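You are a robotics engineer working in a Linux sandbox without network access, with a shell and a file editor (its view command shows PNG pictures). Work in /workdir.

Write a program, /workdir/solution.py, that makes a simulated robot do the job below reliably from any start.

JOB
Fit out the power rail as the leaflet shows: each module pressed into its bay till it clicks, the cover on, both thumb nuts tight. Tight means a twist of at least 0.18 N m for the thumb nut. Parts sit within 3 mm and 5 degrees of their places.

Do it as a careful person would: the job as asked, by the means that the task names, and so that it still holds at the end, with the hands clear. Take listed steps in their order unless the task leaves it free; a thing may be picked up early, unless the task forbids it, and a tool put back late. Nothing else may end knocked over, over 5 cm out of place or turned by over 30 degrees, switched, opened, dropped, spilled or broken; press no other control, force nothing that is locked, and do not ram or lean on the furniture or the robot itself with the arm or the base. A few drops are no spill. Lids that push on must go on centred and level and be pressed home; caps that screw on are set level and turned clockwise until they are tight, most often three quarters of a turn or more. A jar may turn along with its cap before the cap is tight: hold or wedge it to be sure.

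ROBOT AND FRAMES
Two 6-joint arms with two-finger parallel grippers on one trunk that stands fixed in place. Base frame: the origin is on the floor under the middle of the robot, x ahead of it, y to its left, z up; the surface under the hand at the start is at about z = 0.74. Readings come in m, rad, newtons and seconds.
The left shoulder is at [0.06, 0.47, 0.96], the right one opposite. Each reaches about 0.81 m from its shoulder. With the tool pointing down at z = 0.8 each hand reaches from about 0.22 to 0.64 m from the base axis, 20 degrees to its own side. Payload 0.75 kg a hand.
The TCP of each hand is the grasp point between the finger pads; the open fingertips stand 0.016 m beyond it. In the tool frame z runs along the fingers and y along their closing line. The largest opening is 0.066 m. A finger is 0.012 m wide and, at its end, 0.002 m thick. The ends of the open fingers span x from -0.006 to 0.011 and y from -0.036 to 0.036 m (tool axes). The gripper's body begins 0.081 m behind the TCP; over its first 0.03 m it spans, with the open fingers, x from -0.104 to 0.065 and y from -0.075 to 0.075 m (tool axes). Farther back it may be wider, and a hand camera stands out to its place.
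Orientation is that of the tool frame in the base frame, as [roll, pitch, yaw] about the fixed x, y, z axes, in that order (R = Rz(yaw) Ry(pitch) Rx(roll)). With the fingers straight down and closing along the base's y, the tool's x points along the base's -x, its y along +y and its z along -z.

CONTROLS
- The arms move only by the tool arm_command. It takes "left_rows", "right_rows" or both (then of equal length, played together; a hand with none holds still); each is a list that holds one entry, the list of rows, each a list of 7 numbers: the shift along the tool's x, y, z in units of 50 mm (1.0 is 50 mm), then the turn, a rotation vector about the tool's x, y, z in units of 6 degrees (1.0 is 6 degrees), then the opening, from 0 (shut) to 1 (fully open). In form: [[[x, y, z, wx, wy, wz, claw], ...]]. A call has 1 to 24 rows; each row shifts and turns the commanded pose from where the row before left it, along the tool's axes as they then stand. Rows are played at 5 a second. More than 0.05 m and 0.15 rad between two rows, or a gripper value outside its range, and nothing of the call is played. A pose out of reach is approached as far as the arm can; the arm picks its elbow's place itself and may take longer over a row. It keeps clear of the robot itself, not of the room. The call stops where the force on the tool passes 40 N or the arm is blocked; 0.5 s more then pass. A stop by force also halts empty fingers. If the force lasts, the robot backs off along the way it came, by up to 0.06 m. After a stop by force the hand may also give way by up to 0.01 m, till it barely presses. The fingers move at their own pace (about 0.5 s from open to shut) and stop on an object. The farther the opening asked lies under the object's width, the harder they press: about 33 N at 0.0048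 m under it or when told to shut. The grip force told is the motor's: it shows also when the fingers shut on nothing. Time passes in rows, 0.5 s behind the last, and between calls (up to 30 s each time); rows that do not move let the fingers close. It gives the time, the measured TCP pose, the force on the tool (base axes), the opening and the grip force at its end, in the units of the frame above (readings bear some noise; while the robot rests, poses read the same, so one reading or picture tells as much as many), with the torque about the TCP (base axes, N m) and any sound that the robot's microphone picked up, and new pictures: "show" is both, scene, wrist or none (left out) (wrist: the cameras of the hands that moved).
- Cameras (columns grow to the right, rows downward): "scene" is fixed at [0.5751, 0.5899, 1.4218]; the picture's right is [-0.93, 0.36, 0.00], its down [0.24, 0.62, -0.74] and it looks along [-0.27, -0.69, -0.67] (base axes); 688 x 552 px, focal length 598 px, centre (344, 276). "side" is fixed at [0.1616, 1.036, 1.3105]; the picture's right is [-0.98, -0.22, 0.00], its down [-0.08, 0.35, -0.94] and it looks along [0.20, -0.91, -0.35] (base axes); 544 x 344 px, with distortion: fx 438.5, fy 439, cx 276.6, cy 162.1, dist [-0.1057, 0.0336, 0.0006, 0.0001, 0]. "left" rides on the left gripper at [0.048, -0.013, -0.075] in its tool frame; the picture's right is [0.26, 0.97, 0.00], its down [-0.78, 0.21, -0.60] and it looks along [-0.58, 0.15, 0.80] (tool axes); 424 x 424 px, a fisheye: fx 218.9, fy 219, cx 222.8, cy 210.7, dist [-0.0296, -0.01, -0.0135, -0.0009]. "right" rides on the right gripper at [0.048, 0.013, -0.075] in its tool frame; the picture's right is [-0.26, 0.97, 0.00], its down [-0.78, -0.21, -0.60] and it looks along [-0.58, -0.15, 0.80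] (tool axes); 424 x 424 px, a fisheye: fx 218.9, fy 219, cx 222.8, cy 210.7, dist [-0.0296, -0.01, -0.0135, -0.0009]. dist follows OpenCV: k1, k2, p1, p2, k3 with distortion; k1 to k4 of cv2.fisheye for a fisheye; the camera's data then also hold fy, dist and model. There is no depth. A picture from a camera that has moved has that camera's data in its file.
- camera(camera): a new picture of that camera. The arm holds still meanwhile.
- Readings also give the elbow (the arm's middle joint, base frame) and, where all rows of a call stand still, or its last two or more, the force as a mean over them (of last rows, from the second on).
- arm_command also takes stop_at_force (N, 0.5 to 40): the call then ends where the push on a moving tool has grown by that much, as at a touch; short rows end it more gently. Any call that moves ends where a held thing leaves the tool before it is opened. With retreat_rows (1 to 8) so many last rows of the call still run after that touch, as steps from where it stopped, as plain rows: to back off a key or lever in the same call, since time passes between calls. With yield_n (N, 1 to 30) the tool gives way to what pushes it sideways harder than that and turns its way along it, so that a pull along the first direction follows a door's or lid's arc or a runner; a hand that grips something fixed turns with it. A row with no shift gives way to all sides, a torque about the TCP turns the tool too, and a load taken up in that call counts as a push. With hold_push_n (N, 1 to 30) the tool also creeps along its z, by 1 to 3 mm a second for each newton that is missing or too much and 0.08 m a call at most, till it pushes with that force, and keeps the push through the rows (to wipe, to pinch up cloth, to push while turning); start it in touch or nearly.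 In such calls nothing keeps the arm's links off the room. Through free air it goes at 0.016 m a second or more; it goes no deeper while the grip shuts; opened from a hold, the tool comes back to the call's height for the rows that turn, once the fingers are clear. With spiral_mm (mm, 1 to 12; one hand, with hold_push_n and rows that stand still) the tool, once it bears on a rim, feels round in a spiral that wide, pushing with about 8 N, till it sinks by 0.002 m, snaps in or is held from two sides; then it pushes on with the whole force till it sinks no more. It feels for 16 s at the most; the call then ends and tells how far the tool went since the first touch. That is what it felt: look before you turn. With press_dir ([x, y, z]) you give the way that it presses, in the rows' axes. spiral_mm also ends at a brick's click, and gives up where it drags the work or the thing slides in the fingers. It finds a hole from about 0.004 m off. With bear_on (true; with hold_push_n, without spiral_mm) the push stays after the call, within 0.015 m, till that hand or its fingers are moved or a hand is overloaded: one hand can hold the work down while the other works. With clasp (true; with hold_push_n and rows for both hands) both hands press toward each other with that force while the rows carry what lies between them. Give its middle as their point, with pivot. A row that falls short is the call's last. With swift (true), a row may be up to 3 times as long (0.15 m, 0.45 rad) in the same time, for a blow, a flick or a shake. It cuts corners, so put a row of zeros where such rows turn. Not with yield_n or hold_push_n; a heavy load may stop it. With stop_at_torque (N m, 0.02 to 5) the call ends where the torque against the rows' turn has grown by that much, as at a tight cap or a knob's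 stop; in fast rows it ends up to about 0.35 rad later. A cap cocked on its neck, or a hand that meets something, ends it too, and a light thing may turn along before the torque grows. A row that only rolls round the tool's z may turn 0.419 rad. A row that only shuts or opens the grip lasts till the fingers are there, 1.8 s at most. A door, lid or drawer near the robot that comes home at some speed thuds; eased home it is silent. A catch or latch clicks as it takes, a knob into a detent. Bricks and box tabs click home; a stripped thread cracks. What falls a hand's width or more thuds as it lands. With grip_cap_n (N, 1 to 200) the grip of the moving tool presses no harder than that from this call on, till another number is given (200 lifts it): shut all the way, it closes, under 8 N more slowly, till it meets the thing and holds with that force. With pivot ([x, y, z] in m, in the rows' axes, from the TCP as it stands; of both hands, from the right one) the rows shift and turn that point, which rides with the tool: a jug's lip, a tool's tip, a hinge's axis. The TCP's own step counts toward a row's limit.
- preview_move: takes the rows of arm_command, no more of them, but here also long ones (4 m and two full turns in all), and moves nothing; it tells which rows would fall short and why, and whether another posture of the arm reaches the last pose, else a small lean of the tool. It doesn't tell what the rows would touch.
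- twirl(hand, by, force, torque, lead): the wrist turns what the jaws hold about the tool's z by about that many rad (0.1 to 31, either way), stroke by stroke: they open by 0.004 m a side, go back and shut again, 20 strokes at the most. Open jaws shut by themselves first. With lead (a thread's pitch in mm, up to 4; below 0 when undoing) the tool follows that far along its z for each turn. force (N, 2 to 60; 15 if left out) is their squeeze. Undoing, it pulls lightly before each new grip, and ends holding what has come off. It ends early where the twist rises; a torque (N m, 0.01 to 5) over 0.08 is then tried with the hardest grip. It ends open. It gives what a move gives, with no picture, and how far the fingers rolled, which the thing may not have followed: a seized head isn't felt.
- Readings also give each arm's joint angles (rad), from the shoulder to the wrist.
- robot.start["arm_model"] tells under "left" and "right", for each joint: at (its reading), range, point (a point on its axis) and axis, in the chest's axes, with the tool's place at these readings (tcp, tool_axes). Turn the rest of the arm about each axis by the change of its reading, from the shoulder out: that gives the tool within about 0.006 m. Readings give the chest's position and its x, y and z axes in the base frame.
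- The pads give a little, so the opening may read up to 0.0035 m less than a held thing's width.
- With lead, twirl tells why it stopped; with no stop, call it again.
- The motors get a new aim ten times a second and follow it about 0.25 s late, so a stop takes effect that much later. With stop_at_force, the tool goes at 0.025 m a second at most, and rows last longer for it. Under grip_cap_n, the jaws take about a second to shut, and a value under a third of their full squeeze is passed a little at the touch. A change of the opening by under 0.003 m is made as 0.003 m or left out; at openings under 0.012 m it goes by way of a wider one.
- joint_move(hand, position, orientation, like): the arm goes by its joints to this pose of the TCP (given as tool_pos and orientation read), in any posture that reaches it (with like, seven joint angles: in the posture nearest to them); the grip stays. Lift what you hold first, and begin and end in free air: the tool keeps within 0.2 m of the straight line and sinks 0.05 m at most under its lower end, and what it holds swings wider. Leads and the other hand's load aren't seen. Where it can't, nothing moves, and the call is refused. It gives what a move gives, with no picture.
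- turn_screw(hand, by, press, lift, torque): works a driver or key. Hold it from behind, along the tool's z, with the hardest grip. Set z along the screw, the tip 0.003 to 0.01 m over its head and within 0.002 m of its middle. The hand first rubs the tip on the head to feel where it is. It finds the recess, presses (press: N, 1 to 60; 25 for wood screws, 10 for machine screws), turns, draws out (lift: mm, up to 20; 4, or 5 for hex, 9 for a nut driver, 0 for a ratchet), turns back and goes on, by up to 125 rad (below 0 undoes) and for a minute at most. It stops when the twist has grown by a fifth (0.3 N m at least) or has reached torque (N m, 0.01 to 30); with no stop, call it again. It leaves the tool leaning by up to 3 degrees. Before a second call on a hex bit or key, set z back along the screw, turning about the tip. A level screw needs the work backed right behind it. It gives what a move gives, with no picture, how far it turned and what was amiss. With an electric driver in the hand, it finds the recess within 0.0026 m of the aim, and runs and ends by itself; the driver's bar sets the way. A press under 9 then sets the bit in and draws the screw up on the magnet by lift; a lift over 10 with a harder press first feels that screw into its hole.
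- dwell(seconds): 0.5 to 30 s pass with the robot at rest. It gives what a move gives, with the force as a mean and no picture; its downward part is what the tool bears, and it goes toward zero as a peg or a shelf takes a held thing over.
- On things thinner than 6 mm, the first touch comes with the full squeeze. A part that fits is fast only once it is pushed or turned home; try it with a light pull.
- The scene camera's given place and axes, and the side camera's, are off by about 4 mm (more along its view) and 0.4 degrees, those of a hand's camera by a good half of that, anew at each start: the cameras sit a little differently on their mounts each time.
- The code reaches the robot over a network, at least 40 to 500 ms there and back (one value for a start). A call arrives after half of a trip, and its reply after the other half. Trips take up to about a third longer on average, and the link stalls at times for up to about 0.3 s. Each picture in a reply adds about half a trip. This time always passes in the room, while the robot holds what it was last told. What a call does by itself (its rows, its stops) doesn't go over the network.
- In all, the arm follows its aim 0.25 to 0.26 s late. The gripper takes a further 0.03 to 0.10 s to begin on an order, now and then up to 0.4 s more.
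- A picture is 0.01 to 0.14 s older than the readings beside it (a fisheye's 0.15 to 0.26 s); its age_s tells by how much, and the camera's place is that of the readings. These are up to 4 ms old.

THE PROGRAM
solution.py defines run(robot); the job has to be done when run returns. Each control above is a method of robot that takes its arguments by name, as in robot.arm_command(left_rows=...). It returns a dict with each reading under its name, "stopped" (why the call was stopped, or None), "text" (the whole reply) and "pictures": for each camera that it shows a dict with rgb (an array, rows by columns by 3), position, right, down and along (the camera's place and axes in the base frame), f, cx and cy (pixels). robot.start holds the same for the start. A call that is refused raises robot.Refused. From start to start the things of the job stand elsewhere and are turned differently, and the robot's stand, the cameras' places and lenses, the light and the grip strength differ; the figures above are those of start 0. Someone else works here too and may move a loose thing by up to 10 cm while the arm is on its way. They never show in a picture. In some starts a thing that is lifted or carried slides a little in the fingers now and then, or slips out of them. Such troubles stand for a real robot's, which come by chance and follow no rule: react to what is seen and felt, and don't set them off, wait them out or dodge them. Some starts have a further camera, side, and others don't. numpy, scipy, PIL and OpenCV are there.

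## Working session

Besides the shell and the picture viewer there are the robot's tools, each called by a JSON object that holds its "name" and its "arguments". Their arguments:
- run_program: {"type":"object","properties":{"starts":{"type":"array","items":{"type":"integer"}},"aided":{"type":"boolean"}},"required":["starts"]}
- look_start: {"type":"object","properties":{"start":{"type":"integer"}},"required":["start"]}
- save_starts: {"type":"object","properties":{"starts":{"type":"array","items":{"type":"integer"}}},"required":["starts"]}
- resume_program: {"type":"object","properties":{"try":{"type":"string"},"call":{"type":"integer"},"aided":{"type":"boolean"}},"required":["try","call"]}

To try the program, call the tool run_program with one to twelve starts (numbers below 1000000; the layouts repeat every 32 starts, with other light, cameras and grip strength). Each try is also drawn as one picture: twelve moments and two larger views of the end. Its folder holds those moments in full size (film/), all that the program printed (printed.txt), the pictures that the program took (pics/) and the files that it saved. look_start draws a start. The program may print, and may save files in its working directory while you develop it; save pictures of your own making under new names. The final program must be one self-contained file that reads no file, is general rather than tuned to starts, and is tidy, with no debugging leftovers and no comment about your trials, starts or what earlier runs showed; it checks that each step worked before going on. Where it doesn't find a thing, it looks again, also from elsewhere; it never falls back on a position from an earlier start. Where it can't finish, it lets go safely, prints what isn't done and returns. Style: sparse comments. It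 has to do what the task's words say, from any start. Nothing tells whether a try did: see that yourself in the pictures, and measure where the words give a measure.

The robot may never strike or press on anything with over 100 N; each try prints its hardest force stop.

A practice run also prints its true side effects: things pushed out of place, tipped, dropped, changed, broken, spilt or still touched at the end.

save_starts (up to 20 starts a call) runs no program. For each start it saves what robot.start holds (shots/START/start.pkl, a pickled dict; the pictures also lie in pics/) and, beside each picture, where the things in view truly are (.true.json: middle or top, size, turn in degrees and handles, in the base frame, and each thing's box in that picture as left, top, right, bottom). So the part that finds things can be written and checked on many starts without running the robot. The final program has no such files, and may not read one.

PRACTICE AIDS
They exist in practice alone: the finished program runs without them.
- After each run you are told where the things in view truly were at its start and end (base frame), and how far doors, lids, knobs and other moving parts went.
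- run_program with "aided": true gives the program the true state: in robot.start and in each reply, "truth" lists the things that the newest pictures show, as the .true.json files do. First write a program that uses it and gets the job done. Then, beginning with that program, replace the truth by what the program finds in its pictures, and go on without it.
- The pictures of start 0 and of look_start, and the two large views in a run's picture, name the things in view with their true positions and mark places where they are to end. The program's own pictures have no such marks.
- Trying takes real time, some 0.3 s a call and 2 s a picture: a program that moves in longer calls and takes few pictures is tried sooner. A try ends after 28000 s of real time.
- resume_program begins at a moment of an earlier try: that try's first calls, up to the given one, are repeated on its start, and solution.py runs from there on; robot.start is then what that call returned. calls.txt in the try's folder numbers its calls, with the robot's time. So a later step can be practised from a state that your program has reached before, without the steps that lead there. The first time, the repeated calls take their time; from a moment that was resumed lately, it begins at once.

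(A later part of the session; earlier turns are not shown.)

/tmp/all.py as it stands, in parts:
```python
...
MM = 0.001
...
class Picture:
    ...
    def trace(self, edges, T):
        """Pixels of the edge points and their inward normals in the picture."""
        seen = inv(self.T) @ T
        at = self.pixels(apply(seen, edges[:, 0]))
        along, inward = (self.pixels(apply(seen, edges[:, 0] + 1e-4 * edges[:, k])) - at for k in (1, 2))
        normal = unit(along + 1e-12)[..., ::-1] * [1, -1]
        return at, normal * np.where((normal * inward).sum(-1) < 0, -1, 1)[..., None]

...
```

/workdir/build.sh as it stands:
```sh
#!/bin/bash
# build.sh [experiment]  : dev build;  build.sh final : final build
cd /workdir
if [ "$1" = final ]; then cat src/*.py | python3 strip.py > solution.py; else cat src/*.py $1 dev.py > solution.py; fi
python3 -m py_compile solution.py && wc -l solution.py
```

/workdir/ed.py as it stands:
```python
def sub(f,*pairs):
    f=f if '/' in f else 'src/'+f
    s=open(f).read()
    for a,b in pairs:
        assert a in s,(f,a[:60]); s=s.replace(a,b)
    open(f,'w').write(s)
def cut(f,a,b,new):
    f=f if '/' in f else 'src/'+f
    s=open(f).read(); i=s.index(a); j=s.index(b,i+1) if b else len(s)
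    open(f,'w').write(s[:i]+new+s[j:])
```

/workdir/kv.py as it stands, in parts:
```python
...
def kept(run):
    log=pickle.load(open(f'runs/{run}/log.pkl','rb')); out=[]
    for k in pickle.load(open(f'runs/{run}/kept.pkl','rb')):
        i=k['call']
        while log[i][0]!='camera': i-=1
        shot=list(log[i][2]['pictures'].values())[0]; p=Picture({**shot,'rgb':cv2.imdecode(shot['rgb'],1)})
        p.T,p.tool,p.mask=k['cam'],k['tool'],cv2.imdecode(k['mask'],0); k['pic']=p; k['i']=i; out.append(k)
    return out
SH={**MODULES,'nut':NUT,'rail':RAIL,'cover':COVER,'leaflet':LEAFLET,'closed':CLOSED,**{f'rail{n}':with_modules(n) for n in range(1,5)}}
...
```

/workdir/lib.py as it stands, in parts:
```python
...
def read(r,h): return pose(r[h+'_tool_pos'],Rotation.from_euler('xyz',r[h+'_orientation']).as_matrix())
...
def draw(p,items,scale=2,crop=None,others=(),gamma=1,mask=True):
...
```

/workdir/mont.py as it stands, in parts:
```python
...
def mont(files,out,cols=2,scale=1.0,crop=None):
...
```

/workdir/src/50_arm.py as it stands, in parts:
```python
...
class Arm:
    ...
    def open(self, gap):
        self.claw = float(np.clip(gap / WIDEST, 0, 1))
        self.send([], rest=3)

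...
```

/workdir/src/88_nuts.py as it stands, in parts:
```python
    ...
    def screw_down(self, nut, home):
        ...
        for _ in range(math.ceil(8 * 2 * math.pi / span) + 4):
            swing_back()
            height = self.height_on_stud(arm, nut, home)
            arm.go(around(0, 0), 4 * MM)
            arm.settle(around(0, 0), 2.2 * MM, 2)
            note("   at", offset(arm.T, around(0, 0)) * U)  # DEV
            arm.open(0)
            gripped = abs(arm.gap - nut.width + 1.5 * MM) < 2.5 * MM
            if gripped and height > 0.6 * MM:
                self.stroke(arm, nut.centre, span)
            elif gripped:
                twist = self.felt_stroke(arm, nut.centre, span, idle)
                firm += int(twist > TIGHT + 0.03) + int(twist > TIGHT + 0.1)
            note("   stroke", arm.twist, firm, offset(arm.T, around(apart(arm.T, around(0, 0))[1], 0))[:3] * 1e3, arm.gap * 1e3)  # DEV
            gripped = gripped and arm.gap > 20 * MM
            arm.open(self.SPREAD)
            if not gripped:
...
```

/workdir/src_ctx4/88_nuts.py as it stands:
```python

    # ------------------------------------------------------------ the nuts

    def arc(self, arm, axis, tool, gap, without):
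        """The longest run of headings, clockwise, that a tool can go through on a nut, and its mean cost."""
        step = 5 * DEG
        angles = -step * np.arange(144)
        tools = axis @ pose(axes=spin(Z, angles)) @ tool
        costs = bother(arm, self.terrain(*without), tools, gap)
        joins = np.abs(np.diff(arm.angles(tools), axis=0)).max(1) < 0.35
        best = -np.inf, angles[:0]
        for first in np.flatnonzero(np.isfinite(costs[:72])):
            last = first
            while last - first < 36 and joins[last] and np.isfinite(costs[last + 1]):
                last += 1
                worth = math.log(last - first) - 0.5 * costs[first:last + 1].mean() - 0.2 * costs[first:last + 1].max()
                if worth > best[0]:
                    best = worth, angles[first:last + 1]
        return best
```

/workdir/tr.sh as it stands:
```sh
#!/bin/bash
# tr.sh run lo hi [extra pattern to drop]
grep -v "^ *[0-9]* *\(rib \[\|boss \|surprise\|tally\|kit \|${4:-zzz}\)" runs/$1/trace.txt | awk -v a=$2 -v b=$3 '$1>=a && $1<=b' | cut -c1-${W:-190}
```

View /workdir/runs/030_start63/film.png

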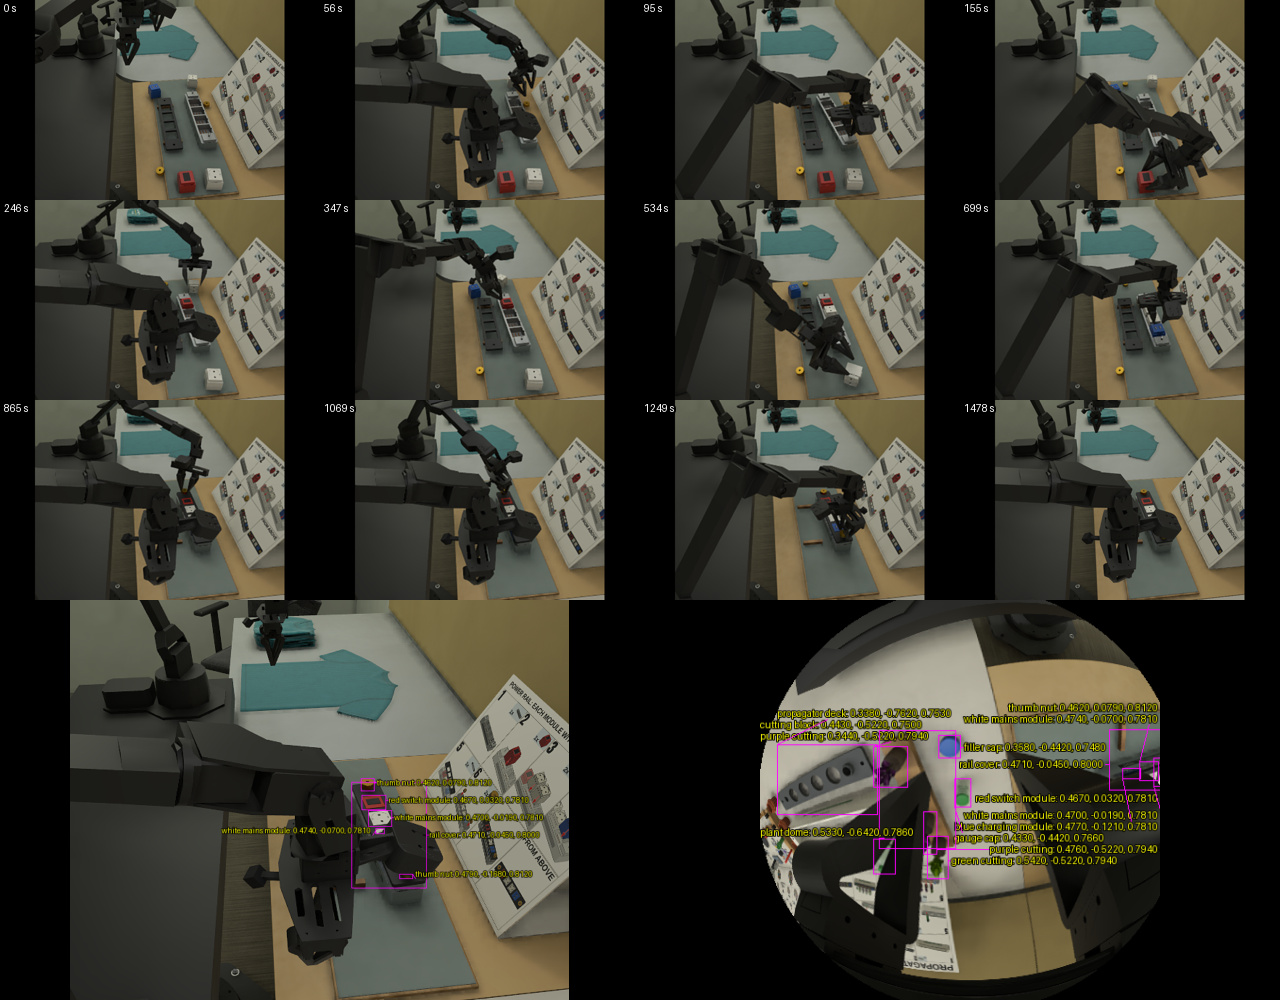

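```bash
cd /workdir && W=170 ./tr.sh 030_start48 575 705 "rail 0\|   at " | tail -60
```

```text
 576    stroke 0.00 0 [0.53 -0.07 -1.59] 24.90
 579 nut 0.75 63.39 [0.68 -0.03 4.30] 1.99
 582    stroke 0.01 0 [0.07 -0.21 0.27] 24.30
 585 nut 0.75 63.39 [1.19 -0.01 3.89] 1.97
 588    stroke 0.06 0 [-0.01 0.18 -0.48] 24.90
 591 nut 0.72 63.20 [0.94 0.10 3.41] 1.64
 594    stroke 0.06 0 [0.05 -0.38 -0.06] 24.30
 597 nut 0.79 63.29 [0.83 -0.03 2.91] 1.75
 600    stroke 0.01 0 [-0.36 -0.19 -0.25] 24.90
 603 nut 0.75 63.22 [1.23 -0.10 2.27] 0.94
 606    stroke -0.01 0 [-0.55 -0.56 0.21] 24.30
 609 nut 0.75 63.60 [1.09 -0.10 1.79] 1.59
 612    stroke 0.04 0 [-0.69 -0.46 1.16] 24.90
 615 nut 0.71 63.49 [0.81 -0.05 1.49] 1.92
 619    stroke 0.05 0 [-0.08 -0.01 -2.12] 24.30
 622 nut 0.75 63.46 [1.10 -0.01 0.99] 1.78
 625   STOP stopped in row 18 (right hand): the held thing left the tool; the commanded pose is now the measured one
 625    stroke -0.03 0 [-3.87 11.8 1.18] 0.00
 626 TROUBLE the fingers do not hold the thumb nut
 628    lift [-1.31 -0.33 40.7 0.16 -0.01 0.16] [-1.40 -0.30 -3.60]
 631 rail from afar 0.87 0.86 404.81 [-3.16 -9.72 0.25 0.02 0.01 -1.85]
 633 sight thumb nut 0.81 0.76 50.70 contrast 1.01 (485.6 -217.8 812.7 tilt 2.5 yaw -35.5) moved [0.38 0.53 -2.00]
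 633 arc right -80.00 165.00 lean 0.00
 642    idle [-0.04 0.01 0.04 0.02 -0.04 0.03]
 644 nut 0.74 62.20 [0.70 -0.14 0.68] 1.85
 647    stroke 0.14 0 [-7.46 -4.29 -0.11] 21.90
 650 nut 0.77 64.90 [0.01 -0.27 -0.72] 1.80
 657    twists [0.39 0.39 0.27 0.10 0.27] 24.30
 657    stroke 0.29 2 [-3.43 1.72 -1.47] 24.30
 660 nut 0.74 64.03 [1.06 -0.19 0.84] 1.81
 664   STOP stopped in row 15 (right hand): the held thing left the tool; the commanded pose is now the measured one
 664    stroke 0.04 2 [-6.54 13.6 0.34] 0.00
 665 TROUBLE the fingers do not hold the thumb nut
 667    lift [-1.81 -0.21 39.2 -0.03 0.22 0.16] [-0.10 -0.30 -3.60]
 670 rail from afar 0.88 0.87 402.57 [-1.14 -8.30 0.12 0.03 -0.07 -0.79]
 672 sight thumb nut 0.81 0.74 50.66 contrast 1.03 (481.6 -223.6 812.3 tilt 3.0 yaw 18.2) moved [0.01 0.81 -2.14]
 672 arc right -80.00 165.00 lean 0.00
 681    idle [0.02 0.03 0.02 0.02 0.02 -0.02]
 683 nut 0.73 62.34 [0.57 -0.10 0.59] 1.81
 690    twists [0.30 0.44 0.35 0.26 0.12] 24.60
 690    stroke 0.14 2 [-1.08 0.40 -0.87] 24.60
 693 nut 0.71 64.89 [-0.31 -0.24 -0.72] 1.67
 701    twists [0.05 0.24 0.33 0.30 0.21 0.16] 24.30
 701    stroke 0.18 4 [-0.86 0.48 0.17] 24.30
 703 CHECKPOINT done7
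 705    lift [0.04 -0.41 38.4 0.04 -0.09 -0.07] [-1.10 0.30 -3.40]
```

```bash
cd /workdir && cat > t.py <<'EOF'
import glob,re
for f in sorted(glob.glob('runs/0[23][0-9]*/trace.txt')):
    if int(f[5:8])<27: continue
    L=open(f).read().split('\n'); out=[]; h=None; seq=[]
    for l in L:
        m=re.match(r' *\d+ nut \S+ \S+ \[\S+ \S+ (\S+)\]',l)
        if m: h=float(m[1])
        m=re.match(r' *\d+ +stroke (\S+) (\d+) \[(\S+) (\S+) (\S+)\] (\S+)',l)
        if m: seq.append(f"{h:.1f}{'*'*(int(m[2])>0)}{'!'*(abs(float(m[3]))+abs(float(m[4]))>5)}")
        if 'CHECKPOINT done' in l and seq: out.append(' '.join(seq[-6:])); seq=[]
    if out: print(f[5:-10],' | '.join(out))
EOF
python3 t.py
```

```text
027_start71 0.4 0.3 0.1 0.2 0.2* 0.1* | 2.0 1.9 1.3 0.5 0.0* -0.3*
027_start73 -0.0! -0.2 0.0 0.0 -0.1* -0.2* | 0.7 1.4 0.2 -0.5 -0.6* -0.7*
027_start74 0.8 -0.6 -0.0 -0.2 0.1* 0.2* | 1.0 0.8 0.5 0.1 -0.3* -0.2*
027_start76 0.8 0.5 0.0 -0.3 -0.3* -0.1* | 1.3 1.0 0.5 0.1 -0.3* -0.3*
027_start85 1.3 0.9 0.5 0.2 -0.2* -0.4* | 1.1 0.7 0.5 0.1 -0.1* -0.2*
027_start86 1.0 0.5 0.1 -0.1! -0.0* -0.2* | 1.6 1.1 0.6 0.2 -0.0* -0.4*
028_start72 1.3 0.0 0.4 -0.1 -0.2* -0.8* | 1.3 0.7 0.2 -0.5 -0.4* -1.1*
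028_start75 0.6 0.4 0.3 0.1 -0.0* -0.0* | 1.4 1.4 1.6 1.1 0.1* 0.3*
028_start77 1.0 0.5 -0.5 -1.0 -1.0* -1.0* | 0.9 0.5 0.3 0.0 -0.4* -0.5*
028_start78 1.1 0.7 0.2 -0.2 -0.4* -0.3* | 1.1 0.7 0.5 0.2 0.1* -0.2*
028_start82 0.5 0.5 0.3 -0.5 -0.3* -0.2* | 1.4 1.3 0.6 0.0 -0.0*! -0.5*
028_start91 -0.2 -0.3 -0.3 -0.6 -0.4* -0.1*
030_start47 1.2 0.5! 0.3 -0.1 0.1* -0.1* | 1.4 1.1 0.7 -0.1 -0.6* -0.5*
030_start48 0.9 0.5 0.2 -0.5 -0.5* -0.9* | 1.0! 0.7! -0.7*! 0.8*! 0.6* -0.7*
030_start49 0.6 0.3 -0.0 0.2 -0.1* -0.1* | 1.6 1.0 0.3 0.5* 0.7* -0.2*
030_start51 0.3 -0.0 -0.2 -0.6 -0.9*! -0.8* | 1.4! 1.3 0.8 0.5 -0.2* -0.3*
030_start52 0.7 0.5 -0.0 -0.2 -0.3* -0.2* | 1.8 1.3 0.9 0.5 0.1* -0.2*
030_start63 1.1 0.5 0.1 -0.3 -0.0* 0.3* | 2.4 2.5 2.5 1.4 -0.2* -0.2*
```

```bash
cd /workdir && python3 - <<'EOF'
from ed import *
sub('88_nuts.py',("if gripped and height > 0.6 * MM:","if gripped and height > 1.3 * MM and not firm:"))
EOF
./build.sh exp/whole.py
```

```text
2334 solution.py
```

{"name": "run_program", "arguments": {"starts": [55,57,58,60,61,62]}}

```text
start 55: the program ran to its end; ended at 723 s after 381 calls; force stops 0; side effects: none; picture: runs/031_start55/film.png
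truly, at the start (base frame, m): rail cover middle [0.435, 0.015, 0.766], turned -90.0 degrees; red switch module middle [0.563, -0.281, 0.773], turned 138.0 degrees; white mains module middle [0.478, 0.203, 0.773], turned -174.0 degrees; white mains module middle [0.466, -0.314, 0.769], turned 24.0 degrees; blue charging module middle [0.538, 0.34, 0.77], turned -138.0 degrees; thumb nut middle [0.402, 0.243, 0.758], turned 90.0 degrees; thumb nut middle [0.414, -0.155, 0.758], turned -178.0 degrees; power rail board middle [0.493, 0.015, 0.751], turned -90.0 degrees; power rail middle [0.553, 0.015, 0.781], turned -90.0 degrees; filler cap middle [0.408, -0.392, 0.748], turned 90.0 degrees; gauge cap middle [0.483, -0.392, 0.766], turned 90.0 degrees
truly, at the end (base frame, m): rail cover middle [0.376, 0.024, 0.766], turned -85.0 degrees; red switch module middle [0.415, 0.221, 0.782], turned -61.0 degrees; white mains module middle [0.44, 0.176, 0.785], turned -61.0 degrees; white mains module middle [0.464, 0.131, 0.795], turned -61.0 degrees; blue charging module middle [0.477, 0.361, 0.769], turned -171.0 degrees; thumb nut middle [0.337, 0.248, 0.758], turned 95.0 degrees; thumb nut middle [0.388, -0.148, 0.758], turned -172.0 degrees; purple cutting middle [0.394, -0.472, 0.794], turned 170.0 degrees; filler cap middle [0.408, -0.392, 0.748], turned 90.0 degrees; green cutting middle [0.46, -0.472, 0.794], turned 90.0 degrees; gauge cap middle [0.483, -0.392, 0.766], turned 90.0 degrees; purple cutting middle [0.526, -0.472, 0.794], turned -110.0 degrees; cutting block middle [0.493, -0.472, 0.75], turned -90.0 degrees; green cutting middle [0.592, -0.472, 0.794], turned -30.0 degrees; power rail middle [0.451, 0.153, 0.781], turned -61.0 degrees; propagator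 deck middle [0.388, -0.712, 0.753], turned -90.0 degrees
Trying again, as the red module slipped out.
Trying again, as the white module is not held as it was.
Trying again, as the white module is not in its bay.
Trying again, as the white module cannot be taken.
Trying again, as the left hand was stopped on its way.
Trying again, as the left hand was stopped on its way.
Trying again, as the left hand was stopped on its way.
Trying again, as the left hand was stopped on its way.
Trying again, as the left hand was stopped on its way.
Stopped, as the left hand was stopped on its way. Not done: the white module of bay 3, the blue module of bay 4, the cover, the left thumb nut, the right thumb nut.
calls 381 pictures 79 real 820 in calls 750 cpu 64 clock 722.7

start 57: the program ran to its end; ended at 1151 s after 715 calls; force stops 0; side effects: none; picture: runs/031_start57/film.png
truly, at the start (base frame, m): rail cover middle [0.435, -0.135, 0.766], turned -90.0 degrees; red switch module middle [0.574, -0.42, 0.773], turned 154.0 degrees; white mains module middle [0.368, 0.113, 0.769], turned 119.0 degrees; white mains module middle [0.376, -0.438, 0.77], turned -38.0 degrees; blue charging module middle [0.606, 0.141, 0.771], turned -34.0 degrees; thumb nut middle [0.495, 0.126, 0.758], turned 138.0 degrees; thumb nut middle [0.546, -0.321, 0.758], turned -24.0 degrees; power rail board middle [0.493, -0.135, 0.751], turned -90.0 degrees; power rail middle [0.553, -0.135, 0.781], turned -90.0 degrees
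truly, at the end (base frame, m): rail cover middle [0.539, -0.136, 0.8], turned -86.0 degrees; red switch module middle [0.535, -0.059, 0.781], turned -86.0 degrees; white mains module middle [0.539, -0.11, 0.781], turned -86.0 degrees; white mains module middle [0.543, -0.161, 0.781], turned -86.0 degrees; blue charging module middle [0.546, -0.212, 0.781], turned -86.0 degrees; thumb nut middle [0.53, -0.012, 0.812], turned 102.0 degrees; thumb nut middle [0.549, -0.259, 0.812], turned -163.0 degrees; filler cap middle [0.408, -0.542, 0.748], turned 90.0 degrees; purple cutting middle [0.394, -0.622, 0.794], turned 170.0 degrees; gauge cap middle [0.483, -0.542, 0.766], turned 90.0 degrees; green cutting middle [0.46, -0.622, 0.794], turned 90.0 degrees; purple cutting middle [0.526, -0.622, 0.794], turned -110.0 degrees; cutting block middle [0.493, -0.622, 0.75], turned -90.0 degrees; power rail board middle [0.494, -0.135, 0.751], turned -90.0 degrees; teal t-shirt middle [0.499, 0.66, 0.742], its own corners (two of the hem, then the upper outer ends) [[0.239, 0.478, 0.742], [0.239, 0.842, 0.743], [0.626, 0.935, 0.743], [0.626, 0.386, 0.743]], the middle of its top edge [0.723, 0.66, 0.742], 100% lying open; power rail middle [0.539, -0.136, 0.781], turned -86.0 degrees
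The modules are home, the cover is on and both thumb nuts are tight.
calls 715 pictures 97 real 1677 in calls 1624 cpu 44 clock 1151.4

start 58: the program ran to its end; ended at 1587 s after 834 calls; force stops 0; side effects: none; picture: runs/031_start58/film.png
truly, at the start (base frame, m): rail cover middle [0.435, -0.035, 0.766], turned -90.0 degrees; red switch module middle [0.444, -0.267, 0.773], turned 36.0 degrees; white mains module middle [0.567, 0.251, 0.773], turned -150.0 degrees; white mains module middle [0.47, -0.36, 0.769], turned 171.0 degrees; blue charging module middle [0.417, 0.248, 0.773], turned 47.0 degrees; thumb nut middle [0.608, 0.157, 0.75], turned -129.0 degrees; thumb nut middle [0.563, -0.304, 0.758], turned -68.0 degrees; power rail board middle [0.493, -0.035, 0.751], turned -90.0 degrees; power rail middle [0.553, -0.035, 0.781], turned -90.0 degrees; filler cap middle [0.408, -0.442, 0.748], turned 90.0 degrees; gauge cap middle [0.483, -0.442, 0.766], turned 90.0 degrees
truly, at the end (base frame, m): rail cover middle [0.549, -0.032, 0.8], turned -89.0 degrees; red switch module middle [0.549, 0.045, 0.781], turned -90.0 degrees; white mains module middle [0.55, -0.006, 0.781], turned -90.0 degrees; white mains module middle [0.55, -0.057, 0.781], turned -90.0 degrees; blue charging module middle [0.55, -0.108, 0.781], turned -90.0 degrees; thumb nut middle [0.548, 0.092, 0.812], turned -123.0 degrees; thumb nut middle [0.55, -0.156, 0.812], turned -7.0 degrees; purple cutting middle [0.394, -0.522, 0.794], turned 170.0 degrees; filler cap middle [0.408, -0.442, 0.748], turned 90.0 degrees; green cutting middle [0.46, -0.522, 0.794], turned 90.0 degrees; gauge cap middle [0.483, -0.442, 0.766], turned 90.0 degrees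; purple cutting middle [0.526, -0.522, 0.794], turned -110.0 degrees; cutting block middle [0.493, -0.522, 0.75], turned -90.0 degrees; green cutting middle [0.592, -0.522, 0.794], turned -30.0 degrees; plant dome middle [0.583, -0.642, 0.786], turned 90.0 degrees; propagator deck middle [0.388, -0.762, 0.753], turned -90.0 degrees
The modules are home, the cover is on and both thumb nuts are tight.
calls 834 pictures 96 real 2304 in calls 2248 cpu 48 clock 1586.5

start 60: the program ran to its end; ended at 1231 s after 754 calls; force stops 0; side effects: none; picture: runs/031_start60/film.png
truly, at the start (base frame, m): rail cover middle [0.385, -0.135, 0.766], turned -90.0 degrees; red switch module middle [0.573, -0.363, 0.767], turned 175.0 degrees; white mains module middle [0.566, 0.083, 0.769], turned 123.0 degrees; white mains module middle [0.493, -0.424, 0.773], turned 12.0 degrees; blue charging module middle [0.356, 0.188, 0.77], turned 126.0 degrees; thumb nut middle [0.44, 0.082, 0.758], turned 47.0 degrees; thumb nut middle [0.38, -0.393, 0.758], turned -18.0 degrees; power rail board middle [0.443, -0.135, 0.751], turned -90.0 degrees; power rail middle [0.503, -0.135, 0.781], turned -90.0 degrees; gauge cap middle [0.433, -0.542, 0.766], turned 90.0 degrees; filler cap middle [0.358, -0.542, 0.748], turned 90.0 degrees
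truly, at the end (base frame, m): rail cover middle [0.5, -0.134, 0.8], turned -88.0 degrees; red switch module middle [0.498, -0.057, 0.781], turned -88.0 degrees; white mains module middle [0.5, -0.108, 0.781], turned -88.0 degrees; white mains module middle [0.501, -0.159, 0.781], turned -88.0 degrees; blue charging module middle [0.503, -0.21, 0.781], turned -88.0 degrees; thumb nut middle [0.496, -0.009, 0.812], turned 92.0 degrees; thumb nut middle [0.503, -0.257, 0.812], turned -170.0 degrees; filler cap middle [0.358, -0.542, 0.748], turned 90.0 degrees; gauge cap middle [0.433, -0.542, 0.766], turned 90.0 degrees; purple cutting middle [0.344, -0.622, 0.794], turned 170.0 degrees; green cutting middle [0.41, -0.622, 0.794], turned 90.0 degrees; purple cutting middle [0.476, -0.622, 0.794], turned -110.0 degrees; cutting block middle [0.443, -0.622, 0.75], turned -90.0 degrees; teal t-shirt middle [0.449, 0.66, 0.742], its own corners (two of the hem, then the upper outer ends) [[0.189, 0.478, 0.742], [0.189, 0.842, 0.743], [0.576, 0.935, 0.743], [0.576, 0.386, 0.743]], the middle of its top edge [0.673, 0.66, 0.742], 100% lying open; power rail board middle [0.444, -0.134, 0.751], turned -90.0 degrees; green cutting middle [0.542, -0.622, 0.794], turned -30.0 degrees
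Trying again, as the blue module is not held as it was.
The modules are home, the cover is on and both thumb nuts are tight.
calls 754 pictures 100 real 1761 in calls 1701 cpu 49 clock 1231.1

start 61: the program ran to its end; ended at 1261 s after 713 calls; force stops 0; side effects: none; picture: runs/031_start61/film.png
truly, at the start (base frame, m): rail cover middle [0.385, -0.135, 0.766], turned -90.0 degrees; red switch module middle [0.491, -0.425, 0.773], turned 18.0 degrees; white mains module middle [0.495, 0.092, 0.773], turned 26.0 degrees; white mains module middle [0.468, -0.323, 0.773], turned -73.0 degrees; blue charging module middle [0.409, 0.201, 0.768], turned 69.0 degrees; thumb nut middle [0.414, 0.045, 0.758], turned -29.0 degrees; thumb nut middle [0.366, -0.392, 0.758], turned 176.0 degrees; power rail board middle [0.443, -0.135, 0.751], turned -90.0 degrees; power rail middle [0.503, -0.135, 0.781], turned -90.0 degrees; gauge cap middle [0.433, -0.542, 0.766], turned 90.0 degrees; filler cap middle [0.358, -0.542, 0.748], turned 90.0 degrees; power rail leaflet middle [0.685, -0.082, 0.873], turned -87.0 degrees
truly, at the end (base frame, m): rail cover middle [0.498, -0.132, 0.8], turned -86.0 degrees; red switch module middle [0.494, -0.056, 0.781], turned -86.0 degrees; white mains module middle [0.497, -0.107, 0.781], turned -86.0 degrees; white mains module middle [0.501, -0.158, 0.781], turned -86.0 degrees; blue charging module middle [0.505, -0.209, 0.781], turned -86.0 degrees; thumb nut middle [0.489, -0.009, 0.812], turned -50.0 degrees; thumb nut middle [0.507, -0.256, 0.812], turned -16.0 degrees; filler cap middle [0.358, -0.542, 0.748], turned 90.0 degrees; gauge cap middle [0.433, -0.542, 0.766], turned 90.0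 degrees; purple cutting middle [0.344, -0.622, 0.794], turned 170.0 degrees; green cutting middle [0.41, -0.622, 0.794], turned 90.0 degrees; purple cutting middle [0.476, -0.622, 0.794], turned -110.0 degrees; cutting block middle [0.443, -0.622, 0.75], turned -90.0 degrees; teal t-shirt middle [0.449, 0.66, 0.742], its own corners (two of the hem, then the upper outer ends) [[0.189, 0.478, 0.742], [0.189, 0.842, 0.743], [0.576, 0.935, 0.743], [0.576, 0.386, 0.743]], the middle of its top edge [0.673, 0.66, 0.742], 100% lying open; green cutting middle [0.542, -0.622, 0.794], turned -30.0 degrees; power rail board middle [0.444, -0.134, 0.751], turned -90.0 degrees
The modules are home, the cover is on and both thumb nuts are tight.
calls 713 pictures 96 real 1805 in calls 1754 cpu 44 clock 1260.6

start 62: the program ran to its end; ended at 1246 s after 706 calls; force stops 0; side effects: none; picture: runs/031_start62/film.png
truly, at the start (base frame, m): rail cover middle [0.385, -0.035, 0.766], turned -90.0 degrees; red switch module middle [0.54, -0.295, 0.773], turned -49.0 degrees; white mains module middle [0.404, 0.187, 0.773], turned -164.0 degrees; white mains module middle [0.412, -0.234, 0.773], turned 172.0 degrees; blue charging module middle [0.407, 0.297, 0.768], turned 12.0 degrees; thumb nut middle [0.468, 0.262, 0.758], turned -53.0 degrees; thumb nut middle [0.462, -0.309, 0.758], turned 77.0 degrees; power rail board middle [0.443, -0.035, 0.751], turned -90.0 degrees; power rail middle [0.503, -0.035, 0.781], turned -90.0 degrees; power rail leaflet middle [0.688, 0.057, 0.873], turned -88.0 degrees
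truly, at the end (base frame, m): rail cover middle [0.503, -0.035, 0.8], turned -90.0 degrees; red switch module middle [0.504, 0.041, 0.781], turned -90.0 degrees; white mains module middle [0.504, -0.01, 0.781], turned -90.0 degrees; white mains module middle [0.504, -0.061, 0.781], turned -90.0 degrees; blue charging module middle [0.504, -0.112, 0.781], turned -90.0 degrees; thumb nut middle [0.503, 0.089, 0.812], turned -92.0 degrees; thumb nut middle [0.503, -0.159, 0.812], turned 51.0 degrees; purple cutting middle [0.344, -0.522, 0.794], turned 170.0 degrees; filler cap middle [0.358, -0.442, 0.748], turned 90.0 degrees; green cutting middle [0.41, -0.522, 0.794], turned 90.0 degrees; gauge cap middle [0.433, -0.442, 0.766], turned 90.0 degrees; purple cutting middle [0.476, -0.522, 0.794], turned -110.0 degrees; cutting block middle [0.443, -0.522, 0.75], turned -90.0 degrees; green cutting middle [0.542, -0.522, 0.794], turned -30.0 degrees; plant dome middle [0.533, -0.642, 0.786], turned 90.0 degrees; propagator deck middle [0.338, -0.762, 0.753], turned -90.0 degrees
Trying again, as the red module slipped out.
The modules are home, the cover is on and both thumb nuts are tight.
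calls 706 pictures 89 real 1837 in calls 1786 cpu 41 clock 1245.8
```

```bash
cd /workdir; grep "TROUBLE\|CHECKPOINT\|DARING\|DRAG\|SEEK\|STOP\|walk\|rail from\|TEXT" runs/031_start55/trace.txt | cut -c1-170
```

```text
  26 CHECKPOINT survey
  39   STOP stopped in row 5 (right hand): the held thing left the tool; the commanded pose is now the measured one
  39 TROUBLE the red module slipped out
  45 rail from afar 0.81 0.80 449.64 [1.41 -0.58 0.39 -0.14 -0.19 0.12]
  94   TEXT heard: snap
  96 CHECKPOINT done1
  98 SEEK white module
 124 TROUBLE the white module is not held as it was
 134 rail from afar 0.83 0.81 484.14 [0.57 -0.38 -0.89 -0.39 -0.18 0.05]
 174   TEXT heard: snap
 176 CHECKPOINT done2
 179 SEEK white module
 220 TROUBLE the white module is not in its bay
 226 rail from afar 0.78 0.62 428.26 [2.05 -0.42 0.01 -0.52 -0.39 -0.22]
 229 plan white module left 3.11 lean 50.00 closing [0.00 1.00 0.00] rests 820 DARING
 233 SEEK white module
 256 TROUBLE the white module cannot be taken
 261 rail from afar 0.68 0.65 340.00 [-0.31 0.11 0.27 -0.32 -0.36 -0.12]
 274   STOP stopped in row 4 (left hand): the arm was blocked; the commanded pose is now the measured one
 274 TROUBLE the left hand was stopped on its way
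 282 rail from afar 0.66 0.51 439.15 [-21.5 13.5 -0.30 -0.54 -0.38 0.62]
 294   STOP stopped in row 4 (left hand): the arm was blocked; the commanded pose is now the measured one
 294 TROUBLE the left hand was stopped on its way
 302 rail from afar 0.70 0.64 474.24 [-24.1 15.1 0.25 -0.39 -0.22 1.44]
 312   STOP stopped in row 4 (left hand): the arm was blocked; the commanded pose is now the measured one
 312 TROUBLE the left hand was stopped on its way
 321 rail from afar 0.67 0.65 417.64 [-14.4 11.8 -0.51 -0.33 -0.48 0.34]
 332   STOP stopped in row 4 (left hand): the arm was blocked; the commanded pose is now the measured one
 332 TROUBLE the left hand was stopped on its way
 340 rail from afar 0.69 0.65 419.46 [-20.8 19.8 0.81 -0.52 0.02 0.45]
 351   STOP stopped in row 4 (left hand): the arm was blocked; the commanded pose is now the measured one
 351 TROUBLE the left hand was stopped on its way
 359 rail from afar 0.60 0.57 270.02 [-22.6 22.0 -0.16 0.08 -1.07 2.21]
 375   STOP stopped in row 5 (left hand): the arm was blocked; the commanded pose is now the measured one
 375 TROUBLE the left hand was stopped on its way
 377   STOP stopped in row 11 (left hand): the arm was blocked; the commanded pose is now the measured one
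 378   STOP stopped in row 6 (left hand): the force on the tool changed by as much as was asked; the commanded pose now lies on the row's line, as far along as the tool g
```

View /workdir/runs/031_start55/film.png

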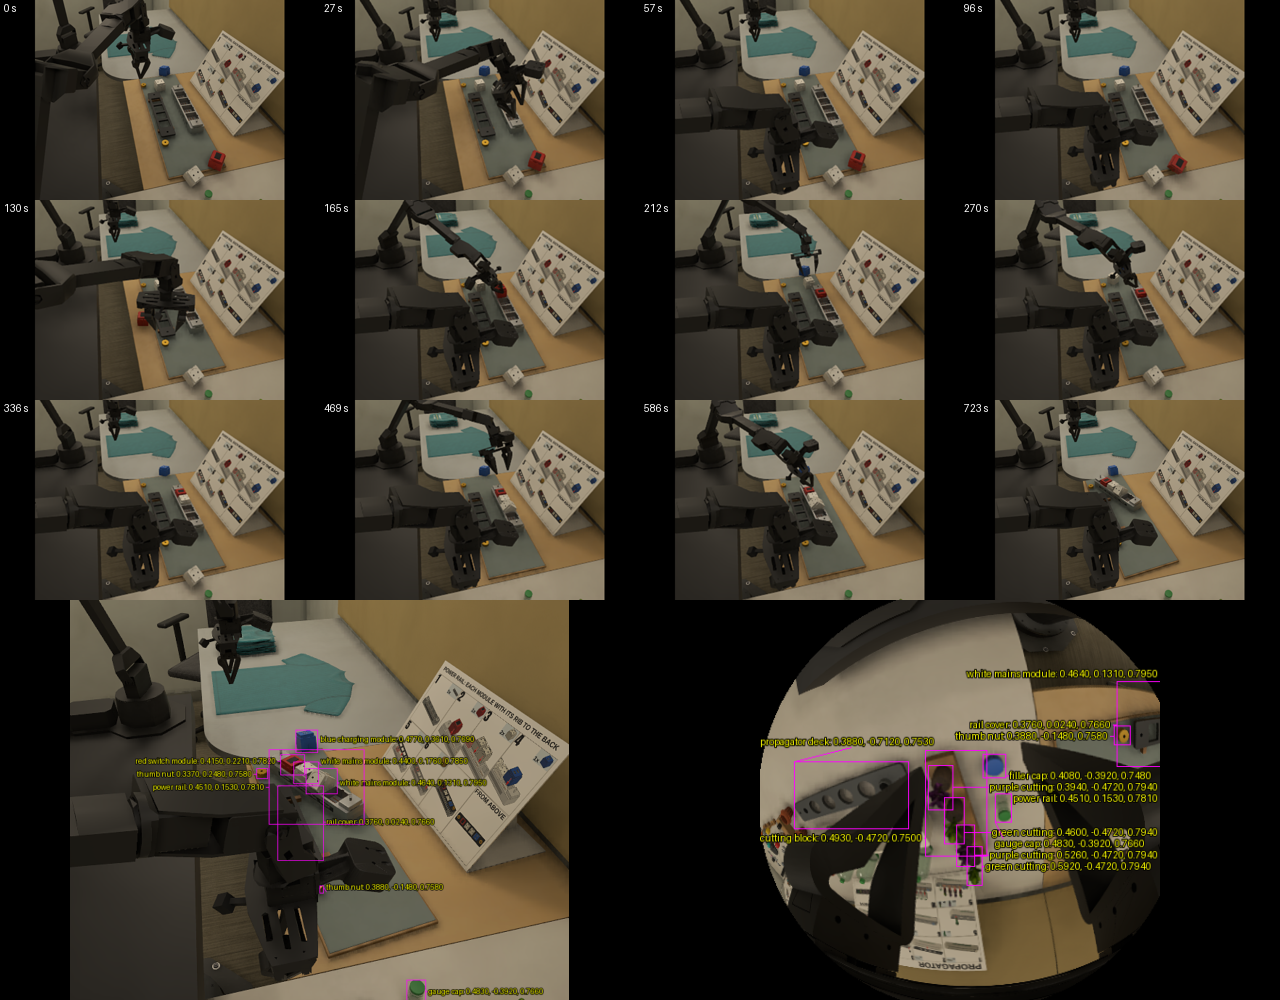

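```bash
cd /workdir && W=175 ./tr.sh 031_start55 176 275 "   step\|   start"; cat kv.py
```

```text
 176 CHECKPOINT done2
 179 sight white module 0.29 0.25 56.63 contrast 0.16 (459.5 -390.7 768.0 tilt 101.3 yaw -67.9) moved [6.47 5.37 2.34]
 179 SEEK white module
 181 white module candidate [484.5 -307.8 773.0] 1 0.70 0.65 69.56 0.27 (471.5 -315.1 771.4 tilt 18.0 yaw -156.7)
 183 sight white module 0.66 0.56 90.98 contrast 0.36 (471.0 -314.8 769.6 tilt 17.5 yaw -156.3) moved [-0.44 0.29 -1.89]
 183 plan white module right 3.31 lean 0.00 closing [-1.00 0.00 0.00] rests 820 
 187 sight white module 0.71 0.69 97.28 contrast 0.34 (471.8 -314.0 769.3 tilt 17.8 yaw 23.2) moved [0.75 0.77 -0.30]
 189 at grasp [-0.21 -0.23 -0.21 -0.12 -0.04 -0.00] [0.90 -0.70 2.20]
 190 gap 43.80 [-0.31 0.07 -0.32 -0.07 -0.01 0.11] [-1.81 -1.30 3.49]
 192 grip 0.73 0.73 82.54 [-0.52 -0.14 -0.19 0.01 -0.19 -0.05] [-0.05 -0.00 -0.02 0.00 -0.08 0.02] gap 43.80
 192 next inf 3.31
 194 put down (531.5 -243.8 772.0 tilt 0.2 yaw -45.0) [0.39 0.08 2.17 0.10 0.04 -0.20] [-5.40 -3.40 8.20]
 197 plan white module right 0.31 lean 60.00 closing [-1.00 0.00 0.00] rests 820 
 201 sight white module 0.73 0.71 93.38 contrast -0.09 (534.1 -242.7 775.7 tilt 0.7 yaw -45.4) moved [2.61 1.17 3.64]
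 203 at grasp [-0.76 0.38 -0.01 0.09 0.11 0.18] [-3.10 -0.30 3.00]
 204 gap 43.80 [0.95 0.18 0.30 0.11 0.05 0.07] [-3.98 -1.12 2.80]
 206 grip 0.75 0.74 39.00 [0.71 0.34 -0.48 0.07 -0.20 -0.14] [-0.06 0.03 -0.01 0.01 -0.18 -0.01] gap 43.80
 206 next 0.09 3.31
 209 grip 0.68 0.67 44.73 [3.06 -0.38 6.29 -0.10 -0.49 0.16] [-1.26 0.21 0.03 0.03 -3.37 0.07] gap 43.80
 209 rail 0.54 0.51 328.61 [-1.00 0.14 0.51 0.13 -0.19 -0.03]
 214    end [-0.41 -0.45 -7.82 0.38 -0.43 0.27] [-9.10 -7.90 7.10]
 215 grip 0.57 0.61 36.21 [3.20 0.15 2.80 0.20 0.25 -0.31] [-1.32 -0.33 2.32 -0.06 -0.11 -0.01] gap 43.80
 215    corners [-12.4 -12.3 -11.7 -11.6]
 218 fingertips right 0.38 130.00 35.00
 220 rail 0.66 0.62 371.80 [-0.49 0.65 -1.04 -0.01 -0.27 0.20]
 220 in bay 0.22 94.40 [-0.89 -1.03 14.1 1.54 -1.45 -0.12]
 220 TROUBLE the white module is not in its bay
 222    lift [0.28 -1.60 41.3 0.02 -0.21 0.12] [1.60 1.30 -3.40]
 226 rail from afar 0.78 0.62 428.26 [2.05 -0.42 0.01 -0.52 -0.39 -0.22]
 229 sight white module 0.51 0.47 86.53 contrast 0.53 (550.0 -3.1 791.5 tilt 33.7 yaw -80.4) moved [-8.34 5.76 -5.37]
 229 plan white module left inf lean 70.00 closing [0.00 1.00 0.00] rests 820 
 229 plan white module left 3.11 lean 50.00 closing [0.00 1.00 0.00] rests 820 DARING
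 233 sight white module 0.51 0.30 73.93 contrast 0.26 (544.0 -13.4 796.3 tilt 92.0 yaw 8.4) moved [-6.06 -10.3 4.80]
 233 SEEK white module
 235 white module candidate [560.5 -15.8 773.0] 1 0.58 0.49 44.63 0.61 (567.9 -13.1 766.9 tilt 39.1 yaw -86.4)
 238 sight white module 0.46 0.38 52.85 contrast 0.51 (581.1 -4.6 774.9 tilt 73.5 yaw 91.2) moved [13.2 8.56 7.99]
 241 white module candidate [556.5 -19.8 773.0] 2 0.47 0.38 75.84 0.58 (551.7 -14.1 785.6 tilt 160.1 yaw 173.2)
 241 white module candidate [556.5 44.2 807.0] 2 0.82 0.73 118.25 0.68 (557.8 41.9 782.9 tilt 3.0 yaw 90.1)
 241 white module candidate [544.5 52.2 827.0] 2 0.47 0.37 106.76 0.69 (547.8 40.3 820.1 tilt 174.1 yaw -0.2)
 241 white module candidate [452.5 -275.8 773.0] 1 0.44 0.27 20.11 0.38 (449.8 -286.1 793.5 tilt 99.8 yaw 3.5)
 241 white module candidate [556.5 -15.8 807.0] 2 0.44 0.38 83.98 0.56 (548.0 -12.9 788.2 tilt 164.7 yaw 171.9)
 241 white module candidate [548.5 0.16 827.0] 2 0.43 0.36 119.03 0.58 (544.6 0.6 826.1 tilt 172.2 yaw -88.5)
 241 white module candidate [564.5 -55.8 773.0] 2 0.49 0.42 90.41 0.32 (551.5 -56.1 784.1 tilt 79.3 yaw 0.4)
 241 white module candidate [608.5 -203.8 807.0] 1 0.33 0.01 29.54 0.43 (613.6 -200.0 826.1 tilt 107.2 yaw -12.4)
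 241 white module candidate [616.5 180.2 827.0] 1 0.46 0.46 61.45 0.37 (617.1 173.4 842.0 tilt 102.9 yaw -147.2)
 241 white module candidate [596.5 -27.8 773.0] 2 0.41 0.31 68.13 0.55 (583.0 -32.8 757.6 tilt 116.1 yaw -101.8)
 241 white module candidate [400.5 -199.8 807.0] 1 0.48 0.00 11.36 0.38 (412.0 -213.3 815.5 tilt 109.6 yaw 38.7)
 241 white module candidate [648.5 -59.8 827.0] 2 0.37 0.28 98.80 0.33 (649.3 -60.7 838.5 tilt 115.0 yaw -178.3)
 243 sight white module 0.49 0.40 65.47 contrast 0.68 (548.9 46.1 815.6 tilt 95.4 yaw -92.1) moved [1.07 5.81 -4.49]
 243 plan white module left 7.85 lean 90.00 closing [0.00 -0.00 1.00] rests 2101 
 247 sight white module 0.69 0.39 49.49 contrast 0.65 (555.5 56.2 811.5 tilt 171.4 yaw 0.4) moved [6.65 10.1 -4.12]
 247 plan white module left 6.32 lean 130.00 closing [0.00 1.00 0.00] rests 2101 
 252 sight white module 0.58 0.50 59.81 contrast 0.68 (552.0 47.0 810.2 tilt 170.6 yaw 0.7) moved [-3.54 -9.16 -1.30]
 252 plan white module left 7.60 lean 130.00 closing [-0.00 -1.00 0.00] rests 2101 
 256 sight white module 0.68 0.51 60.70 contrast 0.56 (548.7 34.9 793.4 tilt 90.7 yaw 78.2) moved [-3.26 -12.1 -16.8]
 256 TROUBLE the white module cannot be taken
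 257    lift [-1.52 2.67 32.5 1.05 0.62 0.00] [1.10 0.10 -3.00]
 261 rail from afar 0.68 0.65 340.00 [-0.31 0.11 0.27 -0.32 -0.36 -0.12]
 263 sight white module 0.84 0.78 74.94 contrast 0.64 (557.2 42.3 783.9 tilt 2.1 yaw 90.1) moved [8.44 7.43 -9.49]
 263 plan white module left 5.67 lean 40.00 closing [-0.00 -1.00 0.00] rests 820 
 266 sight white module 0.88 0.84 73.89 contrast 0.53 (557.4 42.1 783.9 tilt 2.1 yaw 90.0) moved [0.25 -0.25 -0.02]
 270 at grasp [-0.40 -0.69 -0.64 -0.06 -0.29 -0.24] [0.30 0.50 2.10]
 271 gap 43.80 [0.10 -0.79 -0.44 -0.18 -0.30 -0.13] [-4.63 3.57 1.61]
 273 grip 0.66 0.80 36.71 [0.37 -0.11 -0.29 -0.09 -1.87 -0.02] [-1.27 0.02 1.30 0.01 -0.88 -0.03] gap 43.80
 273 next inf 3.56
 274   STOP stopped in row 4 (left hand): the arm was blocked; the commanded pose is now the measured one
 274 TROUBLE the left hand was stopped on its way
 275    lift [-4.97 2.93 1.18 1.67 1.62 0.09] [16.6 -10.6 -16.2]
"""kv.py run [first last] : draws kept fits"""
from lib import *
def kept(run):
    log=pickle.load(open(f'runs/{run}/log.pkl','rb')); out=[]
    for k in pickle.load(open(f'runs/{run}/kept.pkl','rb')):
        i=k['call']
        while log[i][0]!='camera': i-=1
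        shot=list(log[i][2]['pictures'].values())[0]; p=Picture({**shot,'rgb':cv2.imdecode(shot['rgb'],1)})
        p.T,p.tool,p.mask=k['cam'],k['tool'],cv2.imdecode(k['mask'],0); k['pic']=p; k['i']=i; out.append(k)
    return out
SH={**MODULES,'nut':NUT,'rail':RAIL,'cover':COVER,'leaflet':LEAFLET,'closed':CLOSED,**{f'rail{n}':with_modules(n) for n in range(1,5)}}
if __name__=='__main__':
    run=sys.argv[1]; lo,hi=(int(sys.argv[2]),int(sys.argv[3])) if len(sys.argv)>3 else (0,9999)
    by={}
    for k in kept(run):
        if lo<=k['i']<=hi: by.setdefault(k['i'],[]).append(k)
    ims=[]; sc=float(sys.argv[4]) if len(sys.argv)>4 else 1
    for i,ks in by.items():
        im=draw(ks[0]['pic'],[(SH[k['kind']],k['T']) for k in ks],sc,others=[O(SH[n],T) for n,T in ks[-1]['others'] if n in SH and n not in [k['kind'] for k in ks]],mask=False)[:int(330*sc)]
        cv2.putText(im,f"{i} "+' '.join(f"{k['tag']} {k['score']:.2f}" for k in ks),(2,im.shape[0]-6),0,.5,(255,255,255),1); ims.append(im)
    mont(ims,'v/a.png',min(len(ims),int(4/sc)))
```

```bash
cd /workdir && python3 - <<'EOF'
from kv import *
ks=[k for k in kept('031_start55') if k['i'] in (206,209,215,220,226,229,233,263)]
by={}
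for k in ks: by.setdefault(k['i'],[]).append(k)
ims=[]
for i,kk in by.items():
    im=draw(kk[0]['pic'],[(SH[k['kind']],k['T']) for k in kk if k['tag']!='rail'],1.2,mask=False)[:400,60:460].copy()
    cv2.putText(im,f"{i} "+' '.join(f"{k['tag']} {k['score']:.2f}" for k in kk),(2,im.shape[0]-6),0,.5,(255,255,255),1); ims.append(im)
mont(ims,'v/a.png',4)
EOF
```

```text
(no output)
```

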